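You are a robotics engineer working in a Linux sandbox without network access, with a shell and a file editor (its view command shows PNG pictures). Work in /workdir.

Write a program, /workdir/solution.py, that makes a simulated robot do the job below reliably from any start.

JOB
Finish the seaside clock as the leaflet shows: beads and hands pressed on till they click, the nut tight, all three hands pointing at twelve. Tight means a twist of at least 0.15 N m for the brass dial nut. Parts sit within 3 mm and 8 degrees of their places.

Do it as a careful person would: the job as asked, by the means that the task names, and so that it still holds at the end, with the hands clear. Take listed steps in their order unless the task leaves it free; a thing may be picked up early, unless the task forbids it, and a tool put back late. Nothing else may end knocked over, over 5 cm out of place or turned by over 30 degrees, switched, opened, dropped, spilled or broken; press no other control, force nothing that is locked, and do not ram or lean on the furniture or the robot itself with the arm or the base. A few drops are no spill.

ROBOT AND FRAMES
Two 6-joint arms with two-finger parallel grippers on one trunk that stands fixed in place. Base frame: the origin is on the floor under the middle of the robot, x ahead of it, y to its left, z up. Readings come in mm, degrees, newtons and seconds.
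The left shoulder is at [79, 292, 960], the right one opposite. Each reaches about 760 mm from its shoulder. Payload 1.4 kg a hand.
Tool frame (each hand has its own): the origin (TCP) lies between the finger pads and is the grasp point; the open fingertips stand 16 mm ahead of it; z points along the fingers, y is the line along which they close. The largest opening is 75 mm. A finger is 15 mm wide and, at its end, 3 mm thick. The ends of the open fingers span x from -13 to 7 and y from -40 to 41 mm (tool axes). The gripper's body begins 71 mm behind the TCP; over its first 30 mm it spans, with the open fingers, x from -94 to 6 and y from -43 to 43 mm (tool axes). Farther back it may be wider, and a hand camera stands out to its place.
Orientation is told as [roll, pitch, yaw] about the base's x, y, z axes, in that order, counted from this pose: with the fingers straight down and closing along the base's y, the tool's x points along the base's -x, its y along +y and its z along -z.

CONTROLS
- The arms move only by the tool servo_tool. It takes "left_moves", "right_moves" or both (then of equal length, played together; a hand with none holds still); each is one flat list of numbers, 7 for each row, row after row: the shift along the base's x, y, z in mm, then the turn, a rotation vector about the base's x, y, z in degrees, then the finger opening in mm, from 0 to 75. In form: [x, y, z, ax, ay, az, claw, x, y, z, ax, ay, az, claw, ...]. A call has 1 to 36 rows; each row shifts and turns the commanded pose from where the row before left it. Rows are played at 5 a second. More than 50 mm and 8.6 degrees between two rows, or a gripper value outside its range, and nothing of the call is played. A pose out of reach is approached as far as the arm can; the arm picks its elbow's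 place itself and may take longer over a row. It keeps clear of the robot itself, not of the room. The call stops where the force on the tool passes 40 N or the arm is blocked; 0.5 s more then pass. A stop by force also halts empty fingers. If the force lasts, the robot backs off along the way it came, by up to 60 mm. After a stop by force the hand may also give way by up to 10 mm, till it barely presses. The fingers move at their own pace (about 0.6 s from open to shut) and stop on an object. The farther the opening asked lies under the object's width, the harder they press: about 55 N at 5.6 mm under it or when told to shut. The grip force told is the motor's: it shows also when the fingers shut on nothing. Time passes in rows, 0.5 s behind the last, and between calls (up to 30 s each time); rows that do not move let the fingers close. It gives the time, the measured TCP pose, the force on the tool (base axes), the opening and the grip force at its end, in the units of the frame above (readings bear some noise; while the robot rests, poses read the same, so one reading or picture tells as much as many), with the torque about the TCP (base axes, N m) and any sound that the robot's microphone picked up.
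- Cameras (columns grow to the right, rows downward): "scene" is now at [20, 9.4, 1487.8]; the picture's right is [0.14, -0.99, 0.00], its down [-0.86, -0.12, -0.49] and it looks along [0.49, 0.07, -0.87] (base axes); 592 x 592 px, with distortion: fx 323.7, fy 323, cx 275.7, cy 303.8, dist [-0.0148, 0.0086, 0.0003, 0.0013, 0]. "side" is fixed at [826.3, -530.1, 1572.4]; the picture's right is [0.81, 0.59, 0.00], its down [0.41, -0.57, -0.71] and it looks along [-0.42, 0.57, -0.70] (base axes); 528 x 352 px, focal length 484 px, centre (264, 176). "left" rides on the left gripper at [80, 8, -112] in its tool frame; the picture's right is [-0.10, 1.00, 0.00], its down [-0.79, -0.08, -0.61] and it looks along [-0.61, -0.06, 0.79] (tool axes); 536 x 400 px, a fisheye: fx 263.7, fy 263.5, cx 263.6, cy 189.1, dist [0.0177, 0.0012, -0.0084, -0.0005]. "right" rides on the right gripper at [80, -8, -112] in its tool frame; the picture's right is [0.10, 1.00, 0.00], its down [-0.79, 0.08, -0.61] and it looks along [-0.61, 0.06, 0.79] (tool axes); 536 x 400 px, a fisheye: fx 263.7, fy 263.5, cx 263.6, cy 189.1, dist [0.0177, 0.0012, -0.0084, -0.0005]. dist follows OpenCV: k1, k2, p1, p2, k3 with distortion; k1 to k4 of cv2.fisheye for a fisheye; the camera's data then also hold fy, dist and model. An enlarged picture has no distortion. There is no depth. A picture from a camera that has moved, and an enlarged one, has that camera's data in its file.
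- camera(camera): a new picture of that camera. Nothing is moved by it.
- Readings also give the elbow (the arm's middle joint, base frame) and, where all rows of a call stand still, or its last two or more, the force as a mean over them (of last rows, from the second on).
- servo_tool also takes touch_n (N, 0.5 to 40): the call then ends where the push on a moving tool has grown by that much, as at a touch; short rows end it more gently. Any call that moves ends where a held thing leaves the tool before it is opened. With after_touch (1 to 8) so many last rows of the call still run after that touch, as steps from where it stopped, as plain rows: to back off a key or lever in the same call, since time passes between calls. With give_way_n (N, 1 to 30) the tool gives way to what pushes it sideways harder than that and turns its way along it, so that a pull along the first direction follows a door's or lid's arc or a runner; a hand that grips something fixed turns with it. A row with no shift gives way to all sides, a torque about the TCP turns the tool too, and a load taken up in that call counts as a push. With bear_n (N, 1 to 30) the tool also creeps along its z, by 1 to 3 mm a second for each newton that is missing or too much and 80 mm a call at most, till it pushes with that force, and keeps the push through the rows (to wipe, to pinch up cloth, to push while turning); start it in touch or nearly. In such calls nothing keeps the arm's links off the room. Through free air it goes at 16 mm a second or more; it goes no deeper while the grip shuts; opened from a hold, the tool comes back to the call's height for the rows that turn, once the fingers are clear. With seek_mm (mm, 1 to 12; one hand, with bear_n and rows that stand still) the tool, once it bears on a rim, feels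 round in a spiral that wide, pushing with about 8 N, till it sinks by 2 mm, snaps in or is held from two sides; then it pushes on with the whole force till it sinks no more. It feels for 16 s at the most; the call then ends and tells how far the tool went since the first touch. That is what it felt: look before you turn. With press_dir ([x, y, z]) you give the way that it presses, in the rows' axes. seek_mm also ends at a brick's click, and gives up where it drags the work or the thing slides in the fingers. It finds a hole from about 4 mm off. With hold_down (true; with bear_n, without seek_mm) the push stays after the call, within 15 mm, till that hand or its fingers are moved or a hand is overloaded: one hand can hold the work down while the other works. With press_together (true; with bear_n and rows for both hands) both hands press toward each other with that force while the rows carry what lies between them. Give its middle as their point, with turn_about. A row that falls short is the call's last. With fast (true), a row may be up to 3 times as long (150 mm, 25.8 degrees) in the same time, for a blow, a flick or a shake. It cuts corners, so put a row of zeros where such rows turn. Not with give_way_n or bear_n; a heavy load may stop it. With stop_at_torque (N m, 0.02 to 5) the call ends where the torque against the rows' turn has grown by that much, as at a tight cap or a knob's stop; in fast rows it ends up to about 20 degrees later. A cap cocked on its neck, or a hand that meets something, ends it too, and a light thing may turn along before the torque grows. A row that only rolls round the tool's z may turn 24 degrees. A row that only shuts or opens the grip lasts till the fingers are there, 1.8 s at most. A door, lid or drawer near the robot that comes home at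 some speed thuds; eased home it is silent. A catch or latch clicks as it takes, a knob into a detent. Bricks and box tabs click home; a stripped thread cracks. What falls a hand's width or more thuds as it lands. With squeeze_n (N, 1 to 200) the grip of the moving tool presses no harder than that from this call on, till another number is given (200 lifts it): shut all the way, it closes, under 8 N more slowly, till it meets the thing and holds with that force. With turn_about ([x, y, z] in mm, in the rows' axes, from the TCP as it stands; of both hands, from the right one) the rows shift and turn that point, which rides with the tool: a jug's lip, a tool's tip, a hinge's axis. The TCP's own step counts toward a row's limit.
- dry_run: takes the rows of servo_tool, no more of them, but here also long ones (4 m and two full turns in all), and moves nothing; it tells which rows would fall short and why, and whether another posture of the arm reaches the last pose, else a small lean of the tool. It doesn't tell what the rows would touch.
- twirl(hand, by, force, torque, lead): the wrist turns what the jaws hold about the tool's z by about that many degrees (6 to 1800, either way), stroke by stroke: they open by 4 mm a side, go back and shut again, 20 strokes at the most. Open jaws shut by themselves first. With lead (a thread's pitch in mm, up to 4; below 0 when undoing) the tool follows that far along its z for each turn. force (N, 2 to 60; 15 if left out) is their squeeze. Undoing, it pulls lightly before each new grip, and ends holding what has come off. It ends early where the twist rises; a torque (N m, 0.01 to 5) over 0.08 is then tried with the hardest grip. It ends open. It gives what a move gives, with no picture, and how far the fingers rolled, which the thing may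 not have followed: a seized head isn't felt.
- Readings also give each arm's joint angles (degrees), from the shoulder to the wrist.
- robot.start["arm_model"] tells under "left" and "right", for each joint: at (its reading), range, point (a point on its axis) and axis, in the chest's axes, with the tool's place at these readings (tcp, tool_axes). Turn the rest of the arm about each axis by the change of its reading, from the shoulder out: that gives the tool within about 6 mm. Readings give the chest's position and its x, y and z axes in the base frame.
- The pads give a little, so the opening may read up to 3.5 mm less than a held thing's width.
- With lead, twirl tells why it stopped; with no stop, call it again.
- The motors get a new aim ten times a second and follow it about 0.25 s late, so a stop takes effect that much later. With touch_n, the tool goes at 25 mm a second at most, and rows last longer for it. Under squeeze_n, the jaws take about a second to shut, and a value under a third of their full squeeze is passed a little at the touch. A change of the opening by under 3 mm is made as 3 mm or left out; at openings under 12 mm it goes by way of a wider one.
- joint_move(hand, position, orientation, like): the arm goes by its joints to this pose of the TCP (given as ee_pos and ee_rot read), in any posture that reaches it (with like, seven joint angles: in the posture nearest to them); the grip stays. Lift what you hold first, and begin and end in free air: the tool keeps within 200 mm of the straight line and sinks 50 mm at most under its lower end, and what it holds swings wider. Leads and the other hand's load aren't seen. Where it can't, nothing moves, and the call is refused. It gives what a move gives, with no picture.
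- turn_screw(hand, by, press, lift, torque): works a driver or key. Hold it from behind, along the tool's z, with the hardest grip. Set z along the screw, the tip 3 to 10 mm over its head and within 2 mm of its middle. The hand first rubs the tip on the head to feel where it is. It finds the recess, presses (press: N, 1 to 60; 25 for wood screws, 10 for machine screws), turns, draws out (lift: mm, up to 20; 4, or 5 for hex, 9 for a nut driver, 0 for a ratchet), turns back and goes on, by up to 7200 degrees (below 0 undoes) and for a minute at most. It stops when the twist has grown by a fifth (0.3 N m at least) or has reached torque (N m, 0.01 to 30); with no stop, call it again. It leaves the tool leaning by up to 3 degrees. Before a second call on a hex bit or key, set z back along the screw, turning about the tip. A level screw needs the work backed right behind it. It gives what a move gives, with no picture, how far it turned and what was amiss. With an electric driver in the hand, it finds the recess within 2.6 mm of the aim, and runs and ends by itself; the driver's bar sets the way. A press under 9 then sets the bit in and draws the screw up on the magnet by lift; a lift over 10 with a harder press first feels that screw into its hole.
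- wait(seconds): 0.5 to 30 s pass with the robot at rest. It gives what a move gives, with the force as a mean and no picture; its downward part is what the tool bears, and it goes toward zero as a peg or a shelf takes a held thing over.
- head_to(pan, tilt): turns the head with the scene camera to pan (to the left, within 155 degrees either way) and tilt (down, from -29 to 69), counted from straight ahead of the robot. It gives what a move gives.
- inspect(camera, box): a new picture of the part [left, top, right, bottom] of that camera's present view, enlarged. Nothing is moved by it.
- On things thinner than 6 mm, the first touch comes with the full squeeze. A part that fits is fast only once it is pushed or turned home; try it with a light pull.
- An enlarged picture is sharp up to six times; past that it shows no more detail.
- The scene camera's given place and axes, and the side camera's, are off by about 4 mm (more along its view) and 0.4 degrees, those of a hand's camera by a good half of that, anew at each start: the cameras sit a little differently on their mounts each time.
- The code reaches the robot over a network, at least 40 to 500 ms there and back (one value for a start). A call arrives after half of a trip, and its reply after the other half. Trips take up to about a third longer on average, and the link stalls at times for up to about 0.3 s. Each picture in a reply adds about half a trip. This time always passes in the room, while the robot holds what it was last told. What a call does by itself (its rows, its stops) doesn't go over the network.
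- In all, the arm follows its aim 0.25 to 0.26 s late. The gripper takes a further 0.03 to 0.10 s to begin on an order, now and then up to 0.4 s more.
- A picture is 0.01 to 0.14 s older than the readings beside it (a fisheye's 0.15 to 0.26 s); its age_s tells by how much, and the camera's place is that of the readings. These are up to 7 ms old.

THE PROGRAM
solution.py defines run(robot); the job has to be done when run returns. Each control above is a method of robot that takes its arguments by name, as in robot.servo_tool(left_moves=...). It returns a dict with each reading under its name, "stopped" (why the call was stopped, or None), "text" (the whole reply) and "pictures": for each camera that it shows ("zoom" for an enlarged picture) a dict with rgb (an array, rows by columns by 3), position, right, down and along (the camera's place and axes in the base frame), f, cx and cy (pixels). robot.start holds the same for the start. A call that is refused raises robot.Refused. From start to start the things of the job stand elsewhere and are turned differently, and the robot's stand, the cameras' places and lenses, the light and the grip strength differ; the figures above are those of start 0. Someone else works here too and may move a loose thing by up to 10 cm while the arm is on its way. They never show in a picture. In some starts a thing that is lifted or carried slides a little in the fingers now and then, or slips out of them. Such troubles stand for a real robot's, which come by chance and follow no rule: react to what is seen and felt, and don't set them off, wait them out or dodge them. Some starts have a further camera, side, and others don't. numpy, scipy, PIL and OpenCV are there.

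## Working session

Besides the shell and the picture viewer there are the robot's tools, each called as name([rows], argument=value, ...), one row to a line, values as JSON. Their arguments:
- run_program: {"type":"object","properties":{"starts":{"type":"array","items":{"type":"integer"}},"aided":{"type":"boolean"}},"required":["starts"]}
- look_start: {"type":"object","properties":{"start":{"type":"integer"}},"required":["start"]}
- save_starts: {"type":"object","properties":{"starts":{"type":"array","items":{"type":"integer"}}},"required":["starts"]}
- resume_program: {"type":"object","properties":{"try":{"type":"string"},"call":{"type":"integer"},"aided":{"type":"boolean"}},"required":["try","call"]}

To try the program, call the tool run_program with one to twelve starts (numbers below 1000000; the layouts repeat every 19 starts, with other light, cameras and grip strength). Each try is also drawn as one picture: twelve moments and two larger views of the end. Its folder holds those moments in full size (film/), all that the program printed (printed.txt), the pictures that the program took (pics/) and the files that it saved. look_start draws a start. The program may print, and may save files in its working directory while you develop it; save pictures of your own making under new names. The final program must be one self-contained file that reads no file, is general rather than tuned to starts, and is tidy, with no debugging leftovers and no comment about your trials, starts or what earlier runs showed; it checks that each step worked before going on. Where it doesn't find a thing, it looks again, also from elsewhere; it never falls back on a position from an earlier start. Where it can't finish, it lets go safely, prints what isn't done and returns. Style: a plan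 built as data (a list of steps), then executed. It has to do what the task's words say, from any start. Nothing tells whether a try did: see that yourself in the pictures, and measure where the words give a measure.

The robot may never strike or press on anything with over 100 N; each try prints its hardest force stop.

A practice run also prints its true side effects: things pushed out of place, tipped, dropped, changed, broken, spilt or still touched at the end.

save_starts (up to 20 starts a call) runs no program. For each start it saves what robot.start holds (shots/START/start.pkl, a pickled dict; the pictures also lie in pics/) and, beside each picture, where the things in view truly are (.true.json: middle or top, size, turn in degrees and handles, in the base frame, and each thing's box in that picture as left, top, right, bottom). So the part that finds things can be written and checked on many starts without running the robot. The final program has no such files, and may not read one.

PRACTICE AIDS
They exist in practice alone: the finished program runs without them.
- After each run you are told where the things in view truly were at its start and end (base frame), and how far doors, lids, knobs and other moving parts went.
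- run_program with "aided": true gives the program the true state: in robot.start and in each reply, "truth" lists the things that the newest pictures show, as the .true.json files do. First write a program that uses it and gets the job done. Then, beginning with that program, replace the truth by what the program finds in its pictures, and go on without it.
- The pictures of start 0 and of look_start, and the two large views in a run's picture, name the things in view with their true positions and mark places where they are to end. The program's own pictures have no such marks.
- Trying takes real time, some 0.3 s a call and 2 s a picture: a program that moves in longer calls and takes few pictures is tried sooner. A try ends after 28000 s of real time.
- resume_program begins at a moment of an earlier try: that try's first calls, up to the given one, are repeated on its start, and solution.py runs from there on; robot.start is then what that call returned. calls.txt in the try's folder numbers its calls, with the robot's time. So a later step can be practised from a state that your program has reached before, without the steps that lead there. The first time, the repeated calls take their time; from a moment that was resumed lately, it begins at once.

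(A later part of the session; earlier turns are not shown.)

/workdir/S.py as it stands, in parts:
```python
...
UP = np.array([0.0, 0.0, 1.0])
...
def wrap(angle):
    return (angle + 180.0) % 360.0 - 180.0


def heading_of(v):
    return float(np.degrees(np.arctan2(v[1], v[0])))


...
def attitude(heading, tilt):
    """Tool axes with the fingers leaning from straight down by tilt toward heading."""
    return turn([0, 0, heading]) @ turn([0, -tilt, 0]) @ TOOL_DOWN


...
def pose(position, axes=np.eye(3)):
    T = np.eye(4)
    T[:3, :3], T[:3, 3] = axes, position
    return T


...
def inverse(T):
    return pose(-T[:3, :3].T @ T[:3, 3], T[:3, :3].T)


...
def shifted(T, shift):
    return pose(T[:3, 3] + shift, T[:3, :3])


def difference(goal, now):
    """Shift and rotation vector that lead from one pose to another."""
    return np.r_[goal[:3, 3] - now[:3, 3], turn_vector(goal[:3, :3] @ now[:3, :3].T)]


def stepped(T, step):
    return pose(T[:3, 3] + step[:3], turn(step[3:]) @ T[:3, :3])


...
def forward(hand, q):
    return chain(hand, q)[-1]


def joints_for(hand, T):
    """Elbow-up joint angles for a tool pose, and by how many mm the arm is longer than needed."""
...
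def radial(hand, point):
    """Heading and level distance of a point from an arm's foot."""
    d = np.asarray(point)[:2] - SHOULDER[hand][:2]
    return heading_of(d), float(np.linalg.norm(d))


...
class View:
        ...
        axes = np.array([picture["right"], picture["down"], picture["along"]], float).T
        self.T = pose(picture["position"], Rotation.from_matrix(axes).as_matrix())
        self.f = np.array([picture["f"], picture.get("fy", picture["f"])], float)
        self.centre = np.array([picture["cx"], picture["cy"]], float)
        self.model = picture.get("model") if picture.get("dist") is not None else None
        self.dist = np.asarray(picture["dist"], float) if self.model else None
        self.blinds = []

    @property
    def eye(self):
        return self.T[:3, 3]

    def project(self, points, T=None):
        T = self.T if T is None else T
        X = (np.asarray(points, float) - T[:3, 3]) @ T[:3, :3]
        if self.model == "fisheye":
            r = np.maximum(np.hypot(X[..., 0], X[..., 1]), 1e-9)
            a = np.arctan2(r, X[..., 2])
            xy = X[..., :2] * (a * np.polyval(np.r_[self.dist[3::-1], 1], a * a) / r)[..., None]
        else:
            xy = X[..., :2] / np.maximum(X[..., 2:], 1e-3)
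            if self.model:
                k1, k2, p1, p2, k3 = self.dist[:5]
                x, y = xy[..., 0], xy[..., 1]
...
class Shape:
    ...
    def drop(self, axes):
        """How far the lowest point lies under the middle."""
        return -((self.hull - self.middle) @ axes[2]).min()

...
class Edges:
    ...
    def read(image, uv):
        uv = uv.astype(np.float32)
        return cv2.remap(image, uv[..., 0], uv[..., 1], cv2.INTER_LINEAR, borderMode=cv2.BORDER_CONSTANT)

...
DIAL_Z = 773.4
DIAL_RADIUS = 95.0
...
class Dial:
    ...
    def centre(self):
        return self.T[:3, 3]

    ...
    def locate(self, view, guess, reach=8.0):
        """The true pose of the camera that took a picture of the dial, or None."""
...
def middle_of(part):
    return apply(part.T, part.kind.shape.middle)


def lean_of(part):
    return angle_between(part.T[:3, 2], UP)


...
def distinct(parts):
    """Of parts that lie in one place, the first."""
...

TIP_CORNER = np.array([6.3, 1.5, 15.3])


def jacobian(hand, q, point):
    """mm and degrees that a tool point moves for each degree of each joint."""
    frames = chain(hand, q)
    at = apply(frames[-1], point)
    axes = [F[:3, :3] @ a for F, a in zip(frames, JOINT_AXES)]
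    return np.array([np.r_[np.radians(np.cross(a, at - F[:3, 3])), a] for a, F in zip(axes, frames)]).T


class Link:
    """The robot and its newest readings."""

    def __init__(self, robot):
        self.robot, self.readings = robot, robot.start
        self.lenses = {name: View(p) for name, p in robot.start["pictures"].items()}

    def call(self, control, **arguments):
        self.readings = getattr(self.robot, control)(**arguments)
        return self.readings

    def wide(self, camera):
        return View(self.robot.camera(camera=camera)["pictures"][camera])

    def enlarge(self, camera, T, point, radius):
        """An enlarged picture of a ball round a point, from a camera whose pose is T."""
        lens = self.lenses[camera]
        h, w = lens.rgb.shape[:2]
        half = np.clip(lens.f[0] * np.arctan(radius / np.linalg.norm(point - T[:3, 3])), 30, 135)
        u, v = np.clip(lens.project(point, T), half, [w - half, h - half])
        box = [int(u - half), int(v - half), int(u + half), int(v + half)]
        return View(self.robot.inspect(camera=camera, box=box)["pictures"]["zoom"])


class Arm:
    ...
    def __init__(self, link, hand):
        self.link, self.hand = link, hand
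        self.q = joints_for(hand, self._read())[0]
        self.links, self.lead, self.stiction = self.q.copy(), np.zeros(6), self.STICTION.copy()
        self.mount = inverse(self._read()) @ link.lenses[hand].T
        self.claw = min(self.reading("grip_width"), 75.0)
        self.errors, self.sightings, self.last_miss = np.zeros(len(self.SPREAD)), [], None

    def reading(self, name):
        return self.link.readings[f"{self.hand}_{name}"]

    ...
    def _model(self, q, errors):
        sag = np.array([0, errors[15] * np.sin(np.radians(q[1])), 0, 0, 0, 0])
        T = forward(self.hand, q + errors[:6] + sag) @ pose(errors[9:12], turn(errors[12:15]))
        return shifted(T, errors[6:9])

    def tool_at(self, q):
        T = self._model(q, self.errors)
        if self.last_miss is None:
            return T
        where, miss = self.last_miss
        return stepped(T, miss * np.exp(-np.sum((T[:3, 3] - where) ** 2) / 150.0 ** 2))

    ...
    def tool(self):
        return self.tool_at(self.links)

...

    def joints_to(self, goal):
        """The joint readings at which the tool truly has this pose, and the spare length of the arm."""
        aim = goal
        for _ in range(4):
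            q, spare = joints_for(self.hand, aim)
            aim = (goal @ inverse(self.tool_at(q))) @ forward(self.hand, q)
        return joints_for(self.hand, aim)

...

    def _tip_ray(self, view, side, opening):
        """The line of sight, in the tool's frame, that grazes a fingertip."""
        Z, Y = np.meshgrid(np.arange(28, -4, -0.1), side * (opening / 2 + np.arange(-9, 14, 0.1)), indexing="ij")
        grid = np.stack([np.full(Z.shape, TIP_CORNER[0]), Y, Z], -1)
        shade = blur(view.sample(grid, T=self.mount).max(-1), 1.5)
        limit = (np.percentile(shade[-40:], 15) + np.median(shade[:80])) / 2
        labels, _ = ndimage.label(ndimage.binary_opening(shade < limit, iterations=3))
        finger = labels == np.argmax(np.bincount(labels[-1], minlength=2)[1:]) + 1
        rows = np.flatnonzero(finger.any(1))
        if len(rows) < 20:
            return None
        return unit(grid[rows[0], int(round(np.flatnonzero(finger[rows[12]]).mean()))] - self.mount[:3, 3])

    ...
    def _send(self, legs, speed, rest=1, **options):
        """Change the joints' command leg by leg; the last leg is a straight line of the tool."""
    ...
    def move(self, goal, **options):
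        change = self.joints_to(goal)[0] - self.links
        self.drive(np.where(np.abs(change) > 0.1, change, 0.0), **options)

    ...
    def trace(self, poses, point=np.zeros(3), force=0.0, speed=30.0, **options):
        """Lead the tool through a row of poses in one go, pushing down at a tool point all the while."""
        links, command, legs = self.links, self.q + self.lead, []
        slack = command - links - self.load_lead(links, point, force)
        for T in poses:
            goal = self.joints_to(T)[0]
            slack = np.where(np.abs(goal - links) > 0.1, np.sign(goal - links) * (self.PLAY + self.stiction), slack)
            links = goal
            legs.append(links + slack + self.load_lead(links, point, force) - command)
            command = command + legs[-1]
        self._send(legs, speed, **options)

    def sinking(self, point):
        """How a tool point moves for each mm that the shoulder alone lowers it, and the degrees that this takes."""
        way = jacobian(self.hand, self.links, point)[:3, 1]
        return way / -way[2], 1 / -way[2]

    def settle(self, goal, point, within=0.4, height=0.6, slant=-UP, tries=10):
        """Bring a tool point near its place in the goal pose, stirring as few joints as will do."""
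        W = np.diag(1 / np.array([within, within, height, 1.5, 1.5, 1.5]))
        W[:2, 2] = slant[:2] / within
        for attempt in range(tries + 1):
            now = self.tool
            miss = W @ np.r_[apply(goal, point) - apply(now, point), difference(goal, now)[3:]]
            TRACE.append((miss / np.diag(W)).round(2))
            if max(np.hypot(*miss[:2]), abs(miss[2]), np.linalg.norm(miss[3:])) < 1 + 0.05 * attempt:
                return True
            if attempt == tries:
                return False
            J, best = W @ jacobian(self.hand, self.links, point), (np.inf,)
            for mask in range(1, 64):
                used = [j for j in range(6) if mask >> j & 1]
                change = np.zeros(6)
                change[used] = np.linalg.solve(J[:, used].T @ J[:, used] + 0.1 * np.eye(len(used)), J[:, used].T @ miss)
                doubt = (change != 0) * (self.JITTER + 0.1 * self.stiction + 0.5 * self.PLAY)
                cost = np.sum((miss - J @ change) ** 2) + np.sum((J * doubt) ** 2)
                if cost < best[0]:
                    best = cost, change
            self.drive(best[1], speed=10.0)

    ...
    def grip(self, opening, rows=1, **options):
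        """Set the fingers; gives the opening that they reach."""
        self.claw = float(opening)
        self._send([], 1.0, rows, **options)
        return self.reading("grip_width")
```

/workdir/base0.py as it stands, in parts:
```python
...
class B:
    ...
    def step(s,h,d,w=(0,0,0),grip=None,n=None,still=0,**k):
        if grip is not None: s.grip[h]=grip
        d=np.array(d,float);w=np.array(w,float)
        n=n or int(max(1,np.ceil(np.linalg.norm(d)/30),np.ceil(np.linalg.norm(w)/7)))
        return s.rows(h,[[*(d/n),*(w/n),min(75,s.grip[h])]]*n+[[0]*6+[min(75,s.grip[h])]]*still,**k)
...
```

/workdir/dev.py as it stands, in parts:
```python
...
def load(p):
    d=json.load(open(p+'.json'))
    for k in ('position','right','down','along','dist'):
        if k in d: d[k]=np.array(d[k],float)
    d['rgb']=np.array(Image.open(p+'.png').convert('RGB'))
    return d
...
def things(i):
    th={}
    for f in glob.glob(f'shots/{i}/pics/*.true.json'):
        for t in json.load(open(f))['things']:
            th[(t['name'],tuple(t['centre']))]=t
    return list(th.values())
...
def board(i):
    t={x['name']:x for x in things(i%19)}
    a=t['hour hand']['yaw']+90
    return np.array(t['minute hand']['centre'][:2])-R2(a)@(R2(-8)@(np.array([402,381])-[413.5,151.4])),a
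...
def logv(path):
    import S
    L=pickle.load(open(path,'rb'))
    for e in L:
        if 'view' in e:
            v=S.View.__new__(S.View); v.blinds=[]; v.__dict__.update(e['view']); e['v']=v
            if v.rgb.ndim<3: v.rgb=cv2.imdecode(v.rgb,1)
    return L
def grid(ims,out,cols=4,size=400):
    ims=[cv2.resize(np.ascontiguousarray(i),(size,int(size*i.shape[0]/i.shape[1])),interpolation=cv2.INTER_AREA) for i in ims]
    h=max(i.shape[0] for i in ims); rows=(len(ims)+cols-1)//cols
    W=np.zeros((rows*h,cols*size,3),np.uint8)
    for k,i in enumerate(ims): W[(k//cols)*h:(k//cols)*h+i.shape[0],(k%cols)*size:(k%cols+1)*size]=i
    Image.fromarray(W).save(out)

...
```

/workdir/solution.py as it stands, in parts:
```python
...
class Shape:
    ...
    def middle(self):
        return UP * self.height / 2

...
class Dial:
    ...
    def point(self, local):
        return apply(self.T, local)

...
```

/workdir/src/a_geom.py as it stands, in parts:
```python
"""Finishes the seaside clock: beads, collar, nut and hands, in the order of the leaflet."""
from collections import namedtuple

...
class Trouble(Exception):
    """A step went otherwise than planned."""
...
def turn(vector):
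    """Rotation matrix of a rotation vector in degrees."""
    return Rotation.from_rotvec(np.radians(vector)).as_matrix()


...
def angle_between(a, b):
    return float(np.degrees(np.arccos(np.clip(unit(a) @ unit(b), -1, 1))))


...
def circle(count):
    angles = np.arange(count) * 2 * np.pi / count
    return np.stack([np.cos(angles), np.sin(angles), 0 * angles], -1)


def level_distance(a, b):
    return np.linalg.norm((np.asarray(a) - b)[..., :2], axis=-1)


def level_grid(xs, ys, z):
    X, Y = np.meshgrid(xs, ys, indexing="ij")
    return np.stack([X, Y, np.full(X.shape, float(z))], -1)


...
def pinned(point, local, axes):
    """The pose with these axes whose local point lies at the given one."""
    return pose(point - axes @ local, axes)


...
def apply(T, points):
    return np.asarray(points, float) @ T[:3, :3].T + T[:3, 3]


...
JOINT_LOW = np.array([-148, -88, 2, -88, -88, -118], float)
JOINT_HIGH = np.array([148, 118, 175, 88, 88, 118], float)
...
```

View /workdir/start0/pics/000_scene.png

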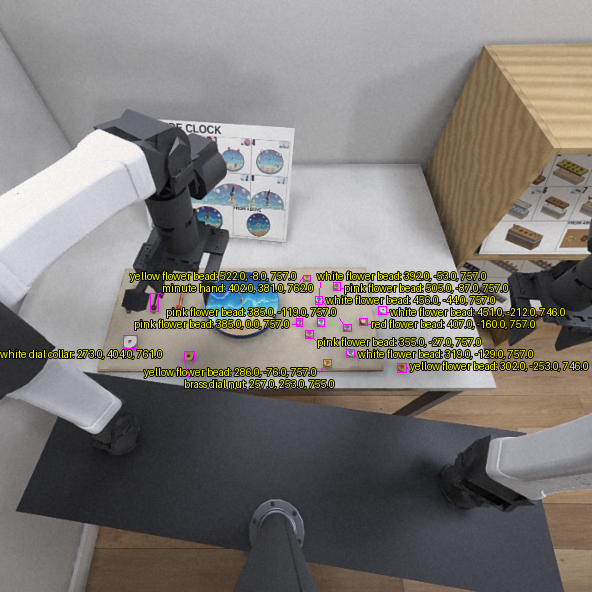

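```bash
cd /workdir && head -c 4500 runs/010_start0/printed.txt; echo; echo ....; grep -v '^      [0-9]' runs/013_start0/printed.txt | head -c 3500
```

```text
left mount [ 1.28  1.11 -0.82] stiction [0.18 0.7  0.3  0.18 0.25 0.25]
right mount [ 4.36  0.02 -1.84] stiction [0.18 0.7  0.3  0.18 0.25 0.25]
right True [-2.1  4.4 -1.6 -0.9 -2.7  0.7]
right True [-1.3 -1.1  1.1  0.2 -0.   0. ]
right True [ 1.3 -0.3  0.4  0.2  0.  -0.3]
--- pink flower bead 6 520 442 20
  fit 0.77 0.84 [-1.   0.8 -0.2  0.1 -0.1 -0. ]
  settle True 0.2,0.1,-2.1 -0.0,-0.2,0.1
  fit 0.52 0.73 [-0.5  0.3  0.7  0.2 -0.2  0. ]
  grip 17.0 55.5
  held 0.46 0.44 [ 0.4 -0.1  0.  -0.5 -0.9 -0. ]
  held [ 4.6  0.1 18.1] [-0.34  0.02 -0.94]
  sight True [ 1.8 -1.7 -2.3 -0.4  0.  -0.2]
  held 0.43 0.55 [-0.1 -0.1 -0.1 -2.4  0.9 -0. ]
  settle False -1.6,5.0,-5.6 -0.1,0.1,-0.4 -0.2,0.2,-0.5 0.0,0.2,-1.3 -0.4,-0.4,-1.3 0.2,0.5,2.7 -2.1,-3.0,-2.6 -0.0,0.2,1.0 -0.8,-1.0,1.5 -0.1,0.1,1.6 -1.2,-1.5,-0.2
  sight True [-0.1 -0.2 -0.1 -0.   0.   0.1]
  settle False -1.0,-1.3,-0.1 -0.1,1.1,0.1 -1.5,-2.0,-0.5 0.2,0.6,-0.1 -0.4,-0.5,0.1 -1.0,-0.3,0.6 -0.8,-0.7,0.7 -0.8,-0.7,0.8 0.2,0.1,1.3 -0.0,0.5,2.9 -0.0,0.3,2.2
   hover [ 0.17 -0.03  5.82] [2.2, 2.4, -2.0] 
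   sunk [-0.15 -0.34  1.91] [-4.5, -6.4, 0.8] 
   4 [-0.06 -0.92 -1.16] [1.22, 2.9, 4.81] 
   8 [-0.22 -1.63 -2.86] [0.24, 1.5, 9.63] 
   12 [-0.4  -2.52 -3.65] [-1.83, -1.23, 13.12] 
   16 [ 0.15 -3.32 -4.52] [-1.3, 0.41, 17.21] 
   20 [ 0.38 -5.43 -6.26] [-1.22, 0.88, 21.6] 
   25 [-1.2  -7.36 -7.67] [0.05, 1.29, 26.11] 
t_joint angles: [56.4, 55.3, 0.0, 67.4, 38.8, 87.1, 1.4]
right_elbow: [191.1, -103.0, 1110.0]
right joints allow a turn about the tool's z of: [120.0, -120.0]
chest position: [-0.4, -0.1, 960.0]
chest axes: [[1.0, 0.0, 0.0003], [0.0, 1.0, 0.0001], [-0.0003, -0.0001, 1.0]]
head pan, tilt: [8.1, 60.6]
   0 [ 1.51 -1.58 -1.45] [-2.46, -3.95, 0.4] 
  sight True [-1.5  1.6  0.6  0.1  0.1  0.1]
  held 0.41 0.57 [ 0.3  0.3  0.3  1.5 -1.6  0. ]
   seen [ 0.21  0.35 -0.54] [-2.46, -3.95, 0.4] 
   open [-0.93 -1.41 -0.46] [-3.4, -4.5, 0.63] 
  sight True [ 0.  -0.6 -1.3 -0.2 -0.  -0. ]
  after 0.65 0.82 [ 0.  -0.3 -0.4  1.  -0.6  0. ]
--- pink flower bead 4 499 402 20
  fit 0.73 0.85 [-0.6  0.5 -0.2  0.1 -0.1  0. ]
  settle True 0.5,-0.0,-0.4
  fit 0.52 0.7 [-0.5  0.  -0.2  0.2 -0.2 -0. ]
  grip 16.6 54.9
  held 0.49 0.55 [ 0.5  0.1  0.3  0.5 -0.8 -0. ]
  held [ 5.7  0.1 19. ] [-0.32  0.   -0.95]
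  sight True [-0.3  0.2  0.1 -0.   0.   0.1]
  held 0.43 0.45 [-0.1  0.  -0.2 -0.1  0.6 -0. ]
  settle True 2.7,3.1,-4.6 0.2,0.3,0.3
  sight True [ 0.2  0.   0.1  0.1 -0.1 -0. ]
  settle True 0.0,0.2,0.3
   hover [0.66 0.49 7.74] [-4.3, -4.5, 0.8] 
   sunk [ 0.01 -0.26  1.67] [-1.4, -2.2, 0.8] 
   4 [-0.38 -0.9  -0.74] [2.58, 3.25, 6.78] 
   8 [-0.62 -1.46 -1.76] [-2.11, -2.19, 9.65] 
   12 [-0.57 -1.91 -2.47] [-2.61, -2.79, 13.91] 
   16 [-0.82 -3.08 -3.62] [-1.13, -0.16, 18.03] 
   20 [-1.02 -3.39 -4.32] [-1.8, -1.08, 21.36] 
   25 [-2.58 -5.95 -7.58] [-0.32, 0.87, 26.03] 
_joint angles: [48.8, 53.3, 0.0, 70.8, 40.0, 88.4, -2.3]
right_elbow: [213.0, -125.9, 1118.1]
right joints allow a turn about the tool's z of: [120.0, -120.0]
chest position: [-0.4, -0.1, 960.0]
chest axes: [[1.0, 0.0, 0.0004], [0.0, 1.0, 0.0001], [-0.0004, -0.0001, 1.0]]
head pan, tilt: [8.1, 60.6]
   0 [ 0.8  -1.62 -2.25] [-4.37, -4.61, 0.55] 
  sight True [-0.8  1.   0.3  0.1  0.   0.1]
  held 0.45 0.6 [ 0.5  1.1  1.3  3.1 -0.7  0. ]
   seen [ 0.49  0.47 -0.66] [-4.37, -4.61, 0.55] 
   open [-0.69 -0.73 -0.5 ] [-4.36, -4.92, 0.67] 
  sight True [ 0.2 -0.9 -0.6 -0.1  0.  -0.1]
  after 0.59 0.77 [ 0.  -0.3 -0.6 -0.  -0.1  0. ]
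--- yellow flower bead 3 522 547 30
  fit 0.73 0.74 [-0.4  1.9 -0.4  0.1 -0.2  0. ]
  settle True 0.8,0.1,-0.5
  fit 0.48 0.57 [-0.2  0.4  0.2  0.2 -0.2  0. ]
  grip 16.6 55.1
  held 0.6 0.65 [-0.2  0.2 -0.4 -0.7  0.3 -0. ]
  held [ 5.9  0.1 18.8] [-0.5   0.01 -0.86]
  sight True [ 0.9 -0.7 -0.4 -0.1 -0.  -0.2]
  held 0.5 0.55 [ 0.1  0.  -0.1 -0.3  0.3  0. ]
  settle True 1.5,5.4,-4.9 0.9,1.5,0.0 -1.4,-1.1,-1.0 1.1,1.4,0.8 -0.8,-0.3,-0.9
  sight True [-0.3 -0.1 -0.5 -0.   0.   0.2]
  settle True -0.6,-0.3,-0.5 -0.3,-0.5,-0.3 -0.5,-0.4,-0.4 -0.3,-0.4,0.0 -0.9,0.1,-0.1 -0.5,-0.3,0.2 -0.5,-0.3,0.2 -0.4,-0.2,0.2
   hover [1.14 0.92 7.84] [0.8, 1.6, -0.4] 
   sunk [0.21 0.14 1.95] [2.7, 2.9, 0.3] 
   4 [-0.2  -0.32 -1.32] [0.26, 0.57, 4.03] 
   8 [ 1.11 -1.98 -3.48] [1.12, 1.31, 8.53] [('heard', 'snap')]
   12 [ 0.88 -3.5  -4.69] [-1.28, -0.56, 13.24] 
   16 [-0.16 -4.72 -6.3 ] [0.78, 1.16, 17.76] 
   20 [-2.21 -6.88 -8.94] [0.42, 1.81, 20.72] 
   25 [ -3.64  -8.14 -12.76] [
....
left mount [ 1.32  1.1  -0.89] stiction [0.18 0.7  0.3  0.18 0.25 0.25]
right mount [ 4.32  0.01 -1.72] stiction [0.18 0.7  0.3  0.18 0.25 0.25]
left True [-1.1  5.7 -2.3  3.5  1.6  0.1]
left True [ 0.9  1.1 -3.3  0.2  0.1  0.2]
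left True [-0.1 -0.2  2.4 -0.   0.   0.1]
--- collar
  fit 0.85 0.87 [-1.7  5.7  0.5  0.2  0.1 -0. ]
  local [-104.9  274.9  -14.9]
  settle True 0.5,0.7,-0.4 0.9,0.8,0.3 -0.7,0.0,0.5
  fit 0.8 0.87 [ 0.3 -0.5 -0.3  0.2  0.1 -0. ]
  grip 31.4 55.1
  held 0.58 0.59 [-0.1 -0.  -0.   0.1  0.1  0. ]
  held [ 3.3 -0.2 17.8] [-0.18 -0.01 -0.98]
  sight True [ 0.1 -0.4  0.1  0.1  0.  -0.2]
  held 0.56 0.61 [-0.1  0.  -0.   0.5 -0.1 -0. ]
  settle True 1.2,-0.2,-6.9 -0.5,0.4,-0.2 -0.4,0.7,-0.4 -0.4,0.7,-0.4 -0.5,0.8,-0.4 -0.5,0.6,-0.5
  sight True [-0.   0.1 -0.1  0.  -0.   0.1]
   above [ 0.47 -0.44 35.19] [0.1, 0.1, 0.5] [0.0, 0.0, 0.0]
   down [-0.32 -0.38 15.55] [-5.6, 1.1, 1.2] [0.04, -0.08, -0.03]
   down [-0.21 -0.63 -1.2 ] [0.3, -0.3, 1.6] [0.06, 0.03, 0.0]
   3 [-0.11 -0.52 -1.59] [3.3, -1.49, 5.48] [0.05, 0.02, -0.04]
   0 [-0.04 -0.55 -1.1 ] [-0.69, 0.76, 0.16] [-0.02, -0.02, -0.01]
  sight True [ 0.4  0.7 -0.1 -0.1 -0.   0.1]
  held 0.47 0.5 [-0.1  0.  -0.   0.  -0.5 -0. ]
   seen [ 0.29  0.21 -1.18] [-0.69, 0.76, 0.16] [-0.02, -0.02, -0.01]
   open [ 0.27 -0.14 -0.91] [1.01, -0.58, -0.22] [0.02, -0.02, 0.01]
  sight True [-0.1  0.1 -0.4  0.1  0.1  0. ]
  after 0.73 0.79 [-0.3  0.5 -0.6 -0.   0.1 -0. ]
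  final [-0.25  0.51 -0.62]
--- nut
  fit 0.54 0.3 [-3.2  1.1  0.4 -0.   0.  -0. ]
  local [-142.3  124.4  -22. ]
  settle True 0.9,-0.6,0.1 0.1,0.2,-0.0
  fit 0.5 0.35 [ 0.   0.   0.4  0.   0.  -0. ]
  grip 22.7 55.2
  held 0.62 0.43 [-0.1 -0.6  0.1 -0.6  1.8 -0. ]
  held [ 1.4 -0.1 17.9] [-0.03  0.02 -1.  ]
  sight True [ 0.2 -0.5  0.2 -0.  -0.1 -0.1]
  held 0.54 0.4 [ 0.1  0.  -0.   0.2 -0.3 -0. ]
  settle True -0.9,0.7,-7.4 -1.8,0.9,-1.6 2.1,-0.9,-2.4 0.7,-0.3,1.4 -0.1,-0.3,0.3
  sight True [-0.3 -0.2 -0.4 -0.  -0.   0. ]
   above [-0.19  0.04 34.11] [3.6, -1.3, -1.0] [-0.01, -0.01, -0.02]
   down [-1.18  0.81 16.65] [-0.3, -0.1, 1.1] [0.03, -0.01, -0.03]
   down [-0.81 -0.09 10.1 ] [1.5, -1.0, 4.3] [-0.05, 0.08, -0.01]
   3 [-1.13  0.05  9.72] [1.85, -0.98, 5.42] [-0.01, 0.11, 0.02]
   0 [-1.04 -0.01 10.61] [2.19, -1.37, 0.3] [-0.01, 0.04, 0.01]
  sight True [ 0.6  0.2  0.7 -0.1 -0.1  0.2]
  held 0.43 0.36 [-0.1 -0.  -0.1 -0.   1.2 -0. ]
   seen [-0.57  0.18 11.21] [2.19, -1.37, 0.3] [-0.01, 0.04, 0.01]
  sight True [-0.6 -0.6  0.1  0.1  0.1 -0.2]
  nut 0.58 0.42 [-0.4 -0.2 -0.5 -0.2  0.4  0. ]
  settle True 1.5,-0.3,-4.0 2.6,-0.9,0.1 0.6,0.0,-0.2
0 nut z 10.78 grip 22.4
   pressed [-0.79  0.37  9.11] [0.78, -0.64, 7.86] [-0.03, 0.04, 0.04]
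  sight True [0.  0.  0.2 0.  0.  0. ]
  nut 0.58 0.34 [-0.2 -0.1 -0.3  0.2  0.4 -0. ]
  settle True -1.6,0.2,-2.6 -0.3,-0.3,0.5
1 nut z 10.44 grip 21.1
   pressed [-1.05  0.36  9.08] [0.05, 0.08, 7.65] [0.03, -0.08, -0.02]
  sight True [ 0.1 -0.1 -0.2  0.   0.   0.1]
  nut 0.57 0.42 [-0.2 -0.1 -0.2  0.2  0.5 -0. ]
  settle True -2.4,0.9,-3.7 -2.0,0.7,-2.4 0.6,-0.4,0.0
2 nut z 10.19 grip 22.1
   pressed [-0.72 -0.09  8.92] [0.22, 0.35, 9.07] [0.0, 0.0, -0.06]
  sight True [-0.1 -0.1  0.1  0.  -0.1 -0. ]
  nut 0.56 0.43 [-0.2 -0.1 -0.2  0.   0.3  0. ]
  settle True -0.8,0.7,-2.8 -0.3,0.3,-0.7
3 nut z 10.03 grip 22.1
   pressed [-0.81  0.26  8.57] [0.39, -0.03, 8.49] [0.11, 0.08, -0.01]
  sight True [ 0.4 -0.2 -0.1 -0.  -0.  -0. ]
  nut 0.56 0.44 [-0.2 -0.1 -0.2  0.   0.
```

```bash
cd /workdir && cat > t3.py <<'E'
from dev import *
for i in range(19):
    c,a=board(i); out=[]
    T=things(i)
    for t in T:
        if ('bead' in t['name'] and (t['tilt']!=0 or t['centre'][0]<240)) or 'nut' in t['name']:
            out.append('%s(%d,%d,%d)t%d'%(t['name'][:3],*t['centre'],t['tilt']))
    B=np.array([t['centre'] for t in T if 'bead' in t['name']],float)[:,:2]
    d=np.linalg.norm(B[:,None]-B,axis=-1)+np.eye(len(B))*999
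    r=np.linalg.norm(B-[60,-300],axis=1)
    print(i,c.round(),round(a),'n',len(B),'mind',d.min().round(),'r',r.min().round(),r.max().round(),'dial',np.linalg.norm(B-c,axis=1).min().round(),' '.join(out))
print({t['name'] for i in range(19) for t in things(i)})
E
python3 t3.py
```

```text
0 [414. 151.] 8 n 12 mind 40.0 r 247.0 547.0 dial 154.0 whi(451,-212,746)t180 bra(257,253,755)t0 min(402,381,762)t0
1 [445. -11.] 5 n 12 mind 39.0 r 257.0 470.0 dial 151.0 bra(318,199,755)t0 min(446,219,762)t0
2 [390. 112.] -2 n 12 mind 38.0 r 201.0 461.0 dial 155.0 pin(185,3,746)t180 yel(225,-82,757)t0 bra(240,249,755)t0 min(419,340,762)t0
3 [414.  52.] -10 n 12 mind 46.0 r 160.0 400.0 dial 145.0 pin(203,26,746)t180 yel(218,-272,749)t88 yel(195,-106,746)t0 bra(270,265,751)t53 min(474,274,762)t0
4 [475.  38.] -12 n 12 mind 47.0 r 199.0 492.0 dial 123.0 bra(390,274,755)t0 min(543,258,762)t0
5 [554. -48.] 0 n 12 mind 36.0 r 316.0 561.0 dial 132.0 whi(598,-420,746)t180 bra(388,51,755)t0 min(575,181,762)t0
6 [514.  11.] -1 n 12 mind 42.0 r 300.0 550.0 dial 141.0 bra(345,76,755)t0 min(539,240,762)t0
7 [ 474. -105.] -9 n 12 mind 44.0 r 221.0 464.0 dial 174.0 bra(396,130,755)t0 min(530,118,762)t0
8 [440. 104.] 10 n 12 mind 52.0 r 259.0 523.0 dial 132.0 yel(292,-184,746)t180 bra(235,298,755)t0 min(420,333,762)t0
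9 [468.  48.] 12 n 12 mind 47.0 r 289.0 534.0 dial 126.0 whi(568,-311,746)t180 bra(367,163,755)t0 min(441,276,762)t0
10 [418.   3.] -1 n 12 mind 35.0 r 210.0 416.0 dial 147.0 red(346,-353,746)t180 yel(232,-179,751)t46 bra(339,212,755)t0 min(443,232,762)t0
11 [451. -77.] -10 n 12 mind 41.0 r 204.0 417.0 dial 144.0 bra(326,178,755)t0 min(511,145,762)t0
12 [415. 184.] 9 n 12 mind 35.0 r 296.0 572.0 dial 155.0 red(453,-185,746)t180 bra(332,292,755)t0 min(399,413,762)t0
13 [497. 115.] 5 n 12 mind 39.0 r 323.0 623.0 dial 172.0 bra(338,215,755)t0 min(498,345,762)t0
14 [460.  56.] -6 n 12 mind 56.0 r 220.0 516.0 dial 140.0 bra(403,267,755)t0 min(504,282,762)t0
15 [385. -29.] -4 n 12 mind 40.0 r 172.0 406.0 dial 147.0 pin(230,-186,757)t0 yel(231,-314,757)t0 yel(237,-225,757)t0 bra(229,210,755)t0 min(421,198,762)t0
16 [379.  55.] 3 n 12 mind 52.0 r 177.0 390.0 dial 130.0 pin(229,-26,757)t0 yel(236,-282,757)t0 yel(236,-129,757)t0 bra(217,278,755)t0 min(388,285,762)t0
17 [505.  84.] 5 n 12 mind 39.0 r 343.0 572.0 dial 148.0 bra(368,237,755)t0 min(506,314,762)t0
18 [539.  85.] 3 n 12 mind 43.0 r 363.0 597.0 dial 145.0 bra(451,293,755)t0 min(548,315,762)t0
{'brass dial nut', 'yellow flower bead', 'white dial collar', 'pink flower bead', 'minute hand', 'white flower bead', 'hour hand', 'red flower bead'}
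```

```bash
cd /workdir && python3 - <<'E'
import re
p='src/e_arm.py'; s=open(p).read()
s=s.replace('''TIP_CORNER = np.array([6.3, 1.5, 15.3])
''','''TIP_CORNER = np.array([6.3, 1.5, 15.3])
FINGER_END = np.array([[7, 0, 14.5], [6.5, 0, 15.6], [5.5, 0, 16], [-4, 0, 16], [-5.5, 0, 15.3], [-35, 0, -10]])
# Cuts through a finger: z, x of its back and its thickness.
FINGER_CUTS = np.array([[-71, -90, 35], [-27, -52, 15], [-12, -36, 8], [15.3, -5, 3]])
TRAVEL_Z = 835.0


def finger_cut(z, side, opening, count=2):
    """Points on the inner and outer face of a finger, in the tool's frame."""
    back, thickness = (np.interp(z, FINGER_CUTS[:, 0], column) for column in FINGER_CUTS.T[1:])
    return [(x, side * (opening / 2 + y), z) for x in np.linspace(back, 6.5, count) for y in (0, thickness)]


def tool_heading(hand, T):
    """The heading of a tool pose, counted so that it does not jump within the wrist's range."""
    outward = radial(hand, T[:3, 3])[0]
    return outward + wrap(heading_of(T[:3, 1]) - 90 - outward)


def tool_tilt(axes):
    return float(np.degrees(np.arcsin(-axes[2, 0])))


def aloft(T):
    return shifted(T, UP * max(TRAVEL_Z - T[2, 3], 0))
''')
s=s.replace('''    """The robot and its newest readings."""

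    def __init__(self, robot):
        self.robot, self.readings = robot, robot.start
''','''    """The robot, its newest readings and what it has heard."""

    def __init__(self, robot):
        self.robot, self.readings, self.heard = robot, robot.start, ""
''')
s=s.replace('''        self.readings = getattr(self.robot, control)(**arguments)
        return self.readings
''','''        reply = getattr(self.robot, control)(**arguments)
        self.heard += reply.get("heard") or ""
        if control == "servo_tool":
            self.readings = reply
        return reply
''')
s=s.replace('self.robot.camera(camera=camera)','self.call("camera", camera=camera)').replace('self.robot.inspect(camera=camera, box=box)','self.call("inspect", camera=camera, box=box)')
a=s.index('    def joints_to(self, goal):'); b=s.index('    def _tip_ray')
s=s[:a]+'''    def joints_to(self, goal, rounds=4):
        """The joint readings at which the tool truly has this pose, and the spare length of the arm."""
        aim = goal
        for _ in range(rounds):
            q = joints_for(self.hand, aim)[0]
            aim = (goal @ inverse(self.tool_at(q))) @ forward(self.hand, q)
        return joints_for(self.hand, aim)

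    def learn(self, T):
        """Take in a true pose of the tool."""
        scale = np.array([0.7] * 3 + [0.15] * 3)

        def misfit(errors):
            rows = [difference(seen, self._model(q, errors)) / scale for q, seen in self.sightings]
            return np.concatenate(rows + [errors / self.SPREAD])

        if all(np.abs(self.links - q).max() > 8 for q, _ in self.sightings):
            self.sightings.append((self.links.copy(), T))
            self.errors = least_squares(misfit, self.errors, loss="soft_l1", x_scale=self.SPREAD, max_nfev=6).x
        self.last_miss = T[:3, 3], difference(T, self._model(self.links, self.errors))

    def look(self, point, radius):
        view = self.link.enlarge(self.hand, self.camera, point, radius)
        view.T = self.camera
        for side in (-1, 1):
            cuts = [view.project(finger_cut(z, side, self.opening), self.mount) for z in FINGER_CUTS[:, 0]]
            view.blinds += [np.vstack(pair) for pair in zip(cuts, cuts[1:])]
        return view

    def sight(self, dial, reach=8.0):
        """Find the hand's true pose from the dial's print; once the arm is known, a wide miss is the dial's move."""
        camera = dial.locate(self.look(dial.centre, 100 + reach), self.camera, reach)
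        if camera is None:
            return False
        on_dial = inverse(dial.T) @ camera @ inverse(self.mount)
        told = self._model(self.links, self.errors) @ inverse(on_dial)
        drift = difference(told, dial.T)
        if len(self.sightings) >= 5 and (np.hypot(*drift[:2]) > 5 or abs(drift[5]) > 1.5):
            dial.T = stepped(dial.T, drift * [1, 1, 0, 0, 0, 1])
        self.learn(dial.T @ on_dial)
        return True

'''+s[b:]
s=s.replace('''    @property
    def camera(self):
        return self.tool @ self.mount
''','''    @property
    def camera(self):
        return self.tool @ self.mount

    @property
    def opening(self):
        return self.reading("grip_width")
''')
s=s.replace('min(self.reading("grip_width"), 75.0)','min(self.opening, 75.0)').replace('''rows, **options)
        return self.reading("grip_width")''','''rows, **options)
        return self.opening''')
s=s.replace("            TRACE.append((miss / np.diag(W)).round(2))\n","")
s=s.replace('''        self._send(legs, speed, **options)

''','''        self._send(legs, speed, **options)
        if not force:
            self.lead = np.clip(slack, -self.stiction, self.stiction)

    def travel(self, goal):
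        """Go up, across and down to a pose."""
        ends = [aloft(self.tool), aloft(goal)]
        halfway = np.mean([[*T[:3, 3], tool_heading(self.hand, T), tool_tilt(T)] for T in ends], 0)
        self.trace([ends[0], pose(halfway[:3], attitude(*halfway[3:])), ends[1], goal])

''')
open(p,'w').write(s)
E
python3 - <<'E'
import sys; sys.path.insert(0,'/workdir')
import os; os.chdir('/workdir')
os.system('cat src/[a-e]_*.py > S.py')
from dev import *
L=logv('runs/014_start22/log.pkl')
print([e['tag'] for e in L])
grid([e['v'].rgb for e in L if 'P' in e],'pics/g.png',5,300)
e=[e for e in L if 'P' in e][0]; print(e['v'].T, e['v'].centre, e['v'].f, e['v'].rgb.shape)
E
grep -i -m3 "left the tool" -r runs/0*/printed.txt runs/0*/calls.txt | cut -c1-300
```

```text
['wide', 'dial', 'truth', 'tile', 'tile', 'tile', 'tile', 'tile', 'tile', 'tile', 'tile', 'tile', 'tile', 'cal', 'cal', 'cal', 'cal', 'cal', 'hour', 'minute', 'second', 'collar', 'brass dial nut', 'minute hand', 'cal', 'cal', 'cal', 'cal', 'cal', 'red flower bead 0', 'white flower bead 0', 'pink flower bead 0', 'yellow flower bead 0']
[[ 2.72032932e-01  6.47663358e-01  7.11709392e-01  3.62704712e+02]
 [ 9.62145916e-01 -1.95770055e-01 -1.89603066e-01  3.75822085e+02]
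 [ 1.65324289e-02  7.36346562e-01 -6.76402557e-01  9.07791050e+02]
 [ 0.00000000e+00  0.00000000e+00  0.00000000e+00  1.00000000e+00]] [270.  390.7] [908.9 908.9] (536, 536, 3)
runs/012_start0/printed.txt:<run_path>.Stopped: the left arm was stopped: stopped in row 6 (left hand): the held thing left the tool; the commanded pose is now the measured one
```

View /workdir/pics/g.png

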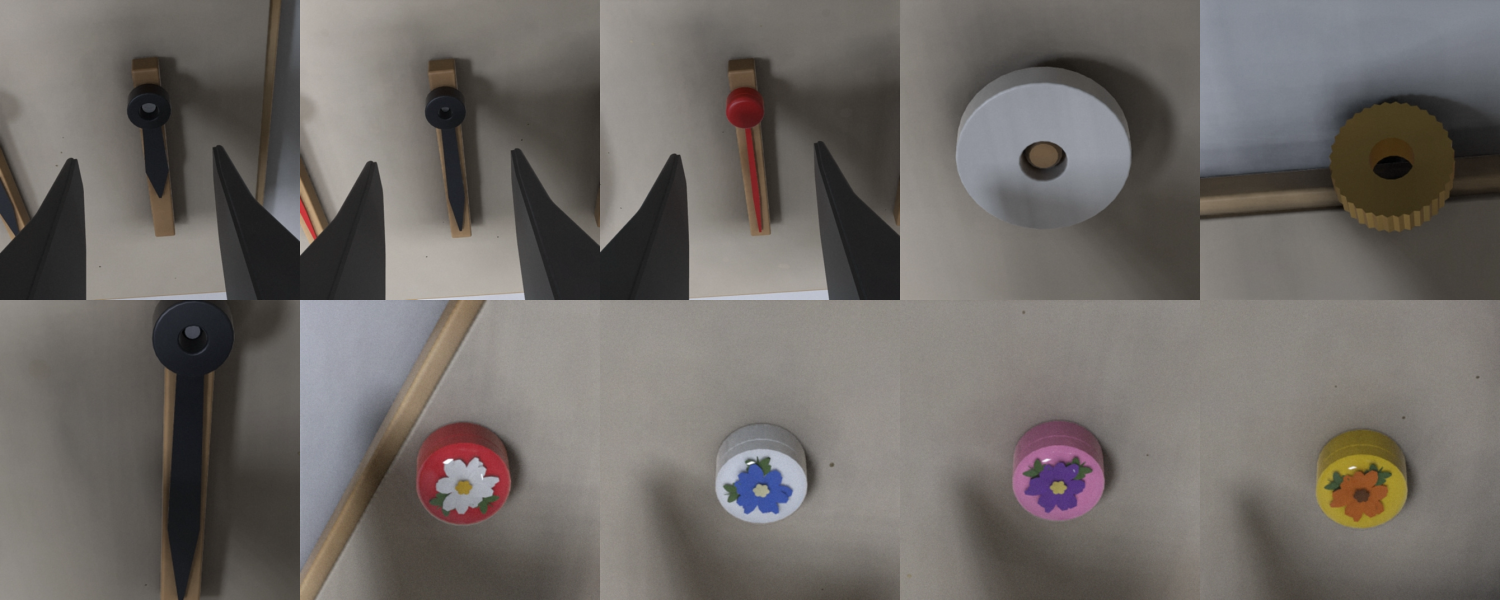

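```bash
cd /workdir && cat > src/f_bench.py <<'E'


# ------------------------------------------------------------------- bench

def block(x0, x1, y0, y1, top):
    return (x0 + x1) / 2, (y0 + y1) / 2, (x1 - x0) / 2, (y1 - y0) / 2, 0.0, top


def disc(centre, radius, top):
    return centre[0], centre[1], 0.0, 0.0, radius, top


def beside(solids, points):
    """Level distance of each point from each block or disc; below zero inside it."""
    over = np.abs(np.asarray(points)[..., None, :2] - solids[:, :2]) - solids[:, 2:4]
    return np.linalg.norm(np.maximum(over, 0), axis=-1) + np.minimum(over.max(-1), 0) - solids[:, 4]


# The work place, in the frame of the dial as it first stands: table, board, the collar's stand and the hands' rails.
SURFACES = np.array([block(-225, 160, -595, 595, 740), block(-175, 125, -340, 340, 751), disc((-106, 272), 10, 758)]
                    + [block(-24, 62, y - 4.5, y + 4.5, 759) for y in (166, 231, 296)])
# The leaflet, the shelf and the wall.
FURNITURE = np.array([block(165, 400, -200, 200, 1050), block(-900, 900, -900, -600, 1500),
                      block(-900, 900, 640, 900, 1500)])
ROBOT_BASE = np.array([block(-300, 162, -420, 420, 862)])


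class Bench:
    """What stands and lies round the dial."""

    def __init__(self, dial):
        self.dial, self.frame = dial, dial.T.copy()
        self.loose, self.fitted, self.empty_spots = [], [], []
        self.update()

    def local(self, points):
        return apply(inverse(self.frame), points)

    def fitted_parts(self):
        return [part._replace(T=self.dial.T @ part.T) for part in self.fitted]

    def update(self):
        """Gather the solids anew."""
        self.surfaces = np.vstack([SURFACES, disc(self.local(self.dial.centre), DIAL_RADIUS, DIAL_Z)])
        things = [disc(self.local(apply(self.dial.T, post.foot)), 3, DIAL_Z + post.ledges[0]) for post in POSTS]
        for part in self.loose + self.fitted_parts():
            shape, T = part.kind.shape, inverse(self.frame) @ part.T
            things.append(disc(apply(T, shape.middle), shape.radius, apply(T, shape.hub.hull)[:, 2].max()))
        self.things = np.array(things)
        self.things[len(POSTS):, 5] += DIAL_Z

    def ground(self, point):
        """The height of the surface under a point."""
        return self.surfaces[beside(self.surfaces, self.local(point)) < 4, 5].max(initial=SURFACES[0, 5])

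    def nearest_ground(self, point):
        """Of the surfaces at or next to a point, the height that is nearest to its own."""
        tops = np.r_[self.ground(point), [self.ground(p) for p in point + 12 * circle(8)]]
        return tops[np.argmin(np.abs(tops - point[2]) + 2.0 * (tops != tops[0]))]

    def clearance(self, points, target):
        """How far points are from everything but the things at the target."""
        others = self.things[level_distance(self.things[:, :3], self.local(target)) > 6]
        gaps = []
        for solids, seen in ((np.vstack([self.surfaces, FURNITURE, others]), self.local(points)), (ROBOT_BASE, points)):
            level_gap, upright_gap = beside(solids, seen) - 2, points[:, 2:] - solids[:, 5]
            gaps.append(np.hypot(np.maximum(level_gap, 0), np.maximum(upright_gap, 0)).min(1))
        return np.minimum(*gaps)

    def free_spots(self, room):
        """Places on the board or table with so much level, free room round them."""
        spots = level_grid(np.arange(-140, 111, 25), np.arange(-475, 476, 25), 0).reshape(-1, 3)
        edges = beside(self.surfaces, spots)
        free = (np.abs(edges[:, :2]).min(1) > room) & (edges[:, 2:].min(1) > room + 10)
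        spots = apply(self.frame, spots[free & (beside(self.things, spots).min(1) > room + 10)])
        return [np.array([*spot[:2], self.ground(spot)]) for spot in spots]

    def note(self, parts, sure=False):
        """Take in sighted parts; sure sightings replace what was thought to lie there."""
        parts = [part for part in sorted(parts, key=lambda part: -part.score)
                 if beside(SURFACES[:1], self.local(middle_of(part)))[0] < 0
                 and (sure or all(level_distance(middle_of(part), spot) > 10 for spot in self.empty_spots))]
        ranked = parts + self.loose if sure else sorted(parts + self.loose, key=lambda part: -part.score)
        self.loose = [part for part in distinct(ranked)
                      if all(level_distance(middle_of(part), middle_of(other)) > other.kind.shape.radius + 3
                             for other in self.fitted_parts())]
        self.update()

    def forget(self, part):
        self.loose = [other for other in self.loose if level_distance(middle_of(other), middle_of(part)) > 6]
        self.update()
E
cat > src/g_plan.py <<'E'


# ------------------------------------------------------------------ grasps

Way = namedtuple("Way", "cost arm axes goal")
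NO_WAY = Way(np.inf, None, None, None)
TILTS = range(-36, 45, 4)
FLAT = 10.0
FINGER_ROOM = 12.0
RELAY_COST = 4.0


def cheapest(ways):
    return min(ways, key=lambda way: way.cost, default=NO_WAY)


def grip_point(axes):
    """The point of the fingers' ends that goes beside a part's middle."""
    return np.array([np.clip(1 + tool_tilt(axes) / 7.5, -3.5, 5), 0, 16])


def grasp(part, axes):
    """The tool pose with these axes in which the fingertips reach just past a part's middle."""
    depth = 0.45 * part.kind.shape.hub.drop(part.T[:3, :3])
    overhang = -((FINGER_END - grip_point(axes)) @ axes[2]).min()
    return pinned(middle_of(part) + UP * (overhang - depth), grip_point(axes), axes)


def width_of(part, axes):
    return np.ptp(apply(part.T, part.kind.shape.hub.hull) @ axes[:, 1])


@lru_cache
def tool_outline(width):
    """Points on the tool, both open and shut on this width, and the room that each of them needs."""
    fingers = [point for z in (15.3, 11, 6, 0, -8, -16, -27, -45, -71) for side in (-1, 1)
               for opening in (width, width + FINGER_ROOM) for point in finger_cut(z, side, opening, 5)]
    body = [(x, y, z) for x in (-94, -44, 6) for y in (-80, 0, 80) for z in (-75, -110)]
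    camera = np.vstack([circle(8), circle(8)[:, [0, 2, 1]]]) * 24 + [80, 0, -112]
    points = np.vstack([fingers, body, camera])
    return points, np.interp(points[:, 2], [-71, 10], [6.0, 0.5])


def strain(arm, bench, T, width):
    """What speaks against a tool pose; infinite where it is out of reach or the tool would touch something."""
    if joints_for(arm.hand, T)[1] < -15:
        return np.inf
    cost = ((tool_tilt(T) - 12) / 20) ** 2
    for goal in (aloft(T), T):
        q, spare = arm.joints_to(goal, 1)
        room = min((q - JOINT_LOW).min(), (JOINT_HIGH - q).min())
        if spare < 3 or room < 3:
            return np.inf
        cost += 5 / spare + (5 / room) ** 2 + (q[5] / 90) ** 2 + (q[4] / 40) ** 2
    points, needs = tool_outline(round(width))
    gaps = bench.clearance(apply(T, points), apply(T, grip_point(T))) / needs
    return cost + 2 / gaps.min() ** 3 if gaps.min() > 1 else np.inf


def headings_for(arm, point, step=15):
    return radial(arm.hand, point)[0] + step * np.arange(-(105 // step), 105 // step + 1)


def ways_to_take(arm, bench, part):
    """The tool attitudes in which an arm can take a part, cheapest first."""
    lean, ways = lean_of(part), []
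    for tilt in TILTS:
        if not part.kind.shape.round:
            offsets = [offset for offset in range(-45, 46, 9) if abs(offset) <= max(20 + tilt, 20)]
            choices = [(heading_of(part.T[:3, 0]) + offset, (offset / 30) ** 2) for offset in offsets]
            choices += [(heading + 180, cost + 1) for heading, cost in choices]
        elif FLAT < lean < 180 - FLAT:
            sides = (0, 180, 90, 270) if abs(lean - 90) < FLAT else (0, 180)
            choices = [(heading_of(part.T[:3, 2]) + side + offset, (offset / 8) ** 2)
                       for side in sides for offset in (-20, -10, 0, 10, 20)]
        else:
            choices = [(heading, 0.0) for heading in headings_for(arm, middle_of(part))]
        found = []
        for heading, cost in choices:
            axes = attitude(heading, tilt)
            found.append(Way(cost + strain(arm, bench, grasp(part, axes), width_of(part, axes)), arm, axes, None))
        alike = part.kind.shape.round and not FLAT < lean < 180 - FLAT
        ways += [cheapest(found)] if alike else found
    return sorted((way for way in ways if way.cost < np.inf), key=lambda way: way.cost)


def as_held(part, tool):
    return part._replace(T=inverse(tool) @ part.T)


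def way_to_seat(arm, bench, load, step):
    """The best attitude for putting a held part on its post; the goal is the part's pose in the dial's frame."""
    seat = bench.dial.T @ step.pose
    spins = [0.0]
    if load.kind.shape.round:
        spins = headings_for(arm, seat[:3, 3]) - tool_heading(arm.hand, seat @ inverse(load.T))
    ways = []
    for spin in spins:
        goal = step.pose @ pose([0, 0, 0], turn([0, 0, spin]))
        T = shifted(bench.dial.T @ goal @ inverse(load.T), 2 * UP)
        ways.append(Way(strain(arm, bench, T, 2 * load.kind.shape.radius), arm, T[:3, :3], goal))
    return cheapest(ways)


def resting_places(arm, bench, part, taker):
    """For each tilt of the tool, the best free spot at which an arm can put a part down for the taker."""
    def bother(spot):
        return (sum(((radial(one.hand, spot)[1] - 330) / 60) ** 2 for one in (arm, taker))
                + (max(340 - spot[0], 0) / 40) ** 2 + level_distance(spot, middle_of(part)) / 200)

    spots = []
    for spot in sorted(bench.free_spots(np.abs(part.kind.shape.hull).max() + 18), key=bother):
        if len(spots) < 5 and all(level_distance(spot, other) > 40 for other in spots):
            spots.append(spot)
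    places = []
    for tilt in TILTS:
        choices = [(spot, attitude(heading, tilt)) for spot in spots for heading in headings_for(arm, spot, 35)]
        places.append(cheapest(
            Way(bother(spot) + strain(arm, bench, grasp(part._replace(T=pose(spot)), axes), 2 * part.kind.shape.radius),
                arm, axes, spot) for spot, axes in choices))
    return [place for place in places if place.cost < np.inf]


def way_to_rest(places, load):
    """The place at which a held part comes to lie best: upright, or else on its side, or else upside down."""
    def awkwardness(place):
        lean = angle_between(place.axes @ load.T[:3, 2], UP)
        return min((lean / 8) ** 2, 20 + ((lean - 90) / 5) ** 2, 45 + ((180 - lean) / 8) ** 2)

    return cheapest(place._replace(cost=place.cost + awkwardness(place)) for place in places)


def way_to_fetch(arms, bench, part, step):
    """How to take a part, and the arm that is to fit it. A way with no goal means: put it down better first."""
    upright = part._replace(T=bench.dial.T @ step.pose)
    best_seating = cheapest(way for arm in arms for way in ways_to_take(arm, bench, upright))
    takes = [way for arm in arms for way in ways_to_take(arm, bench, part)]
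    direct = NO_WAY
    for take in sorted(takes, key=lambda way: way.cost) if lean_of(part) < FLAT else ():
        if take.cost + best_seating.cost < direct.cost:
            seating = way_to_seat(take.arm, bench, as_held(part, grasp(part, take.axes)), step)
            direct = cheapest([direct, take._replace(cost=take.cost + seating.cost, goal=seating.goal)])
    if not takes or best_seating.arm is None:
        raise Trouble(f"the {part.kind.name} or its place is out of reach")
    if direct.cost < cheapest(takes).cost + best_seating.cost + RELAY_COST:
        return direct, direct.arm
    ways = []
    for arm in {take.arm for take in takes}:
        places = resting_places(arm, bench, part, best_seating.arm if lean_of(part) < 120 else arm)
        ways += [take._replace(cost=take.cost + way_to_rest(places, as_held(part, grasp(part, take.axes))).cost)
                 for take in takes if take.arm is arm]
    way = cheapest(ways) if cheapest(ways).cost < np.inf else direct
    if way.cost == np.inf:
        raise Trouble(f"there is no room to put the {part.kind.name} down")
    return way, best_seating.arm if lean_of(part) < 120 else way.arm
E
sed -i 's/^from collections import namedtuple/from collections import namedtuple\nfrom functools import lru_cache/' src/a_geom.py
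```

```text
(no output)
```

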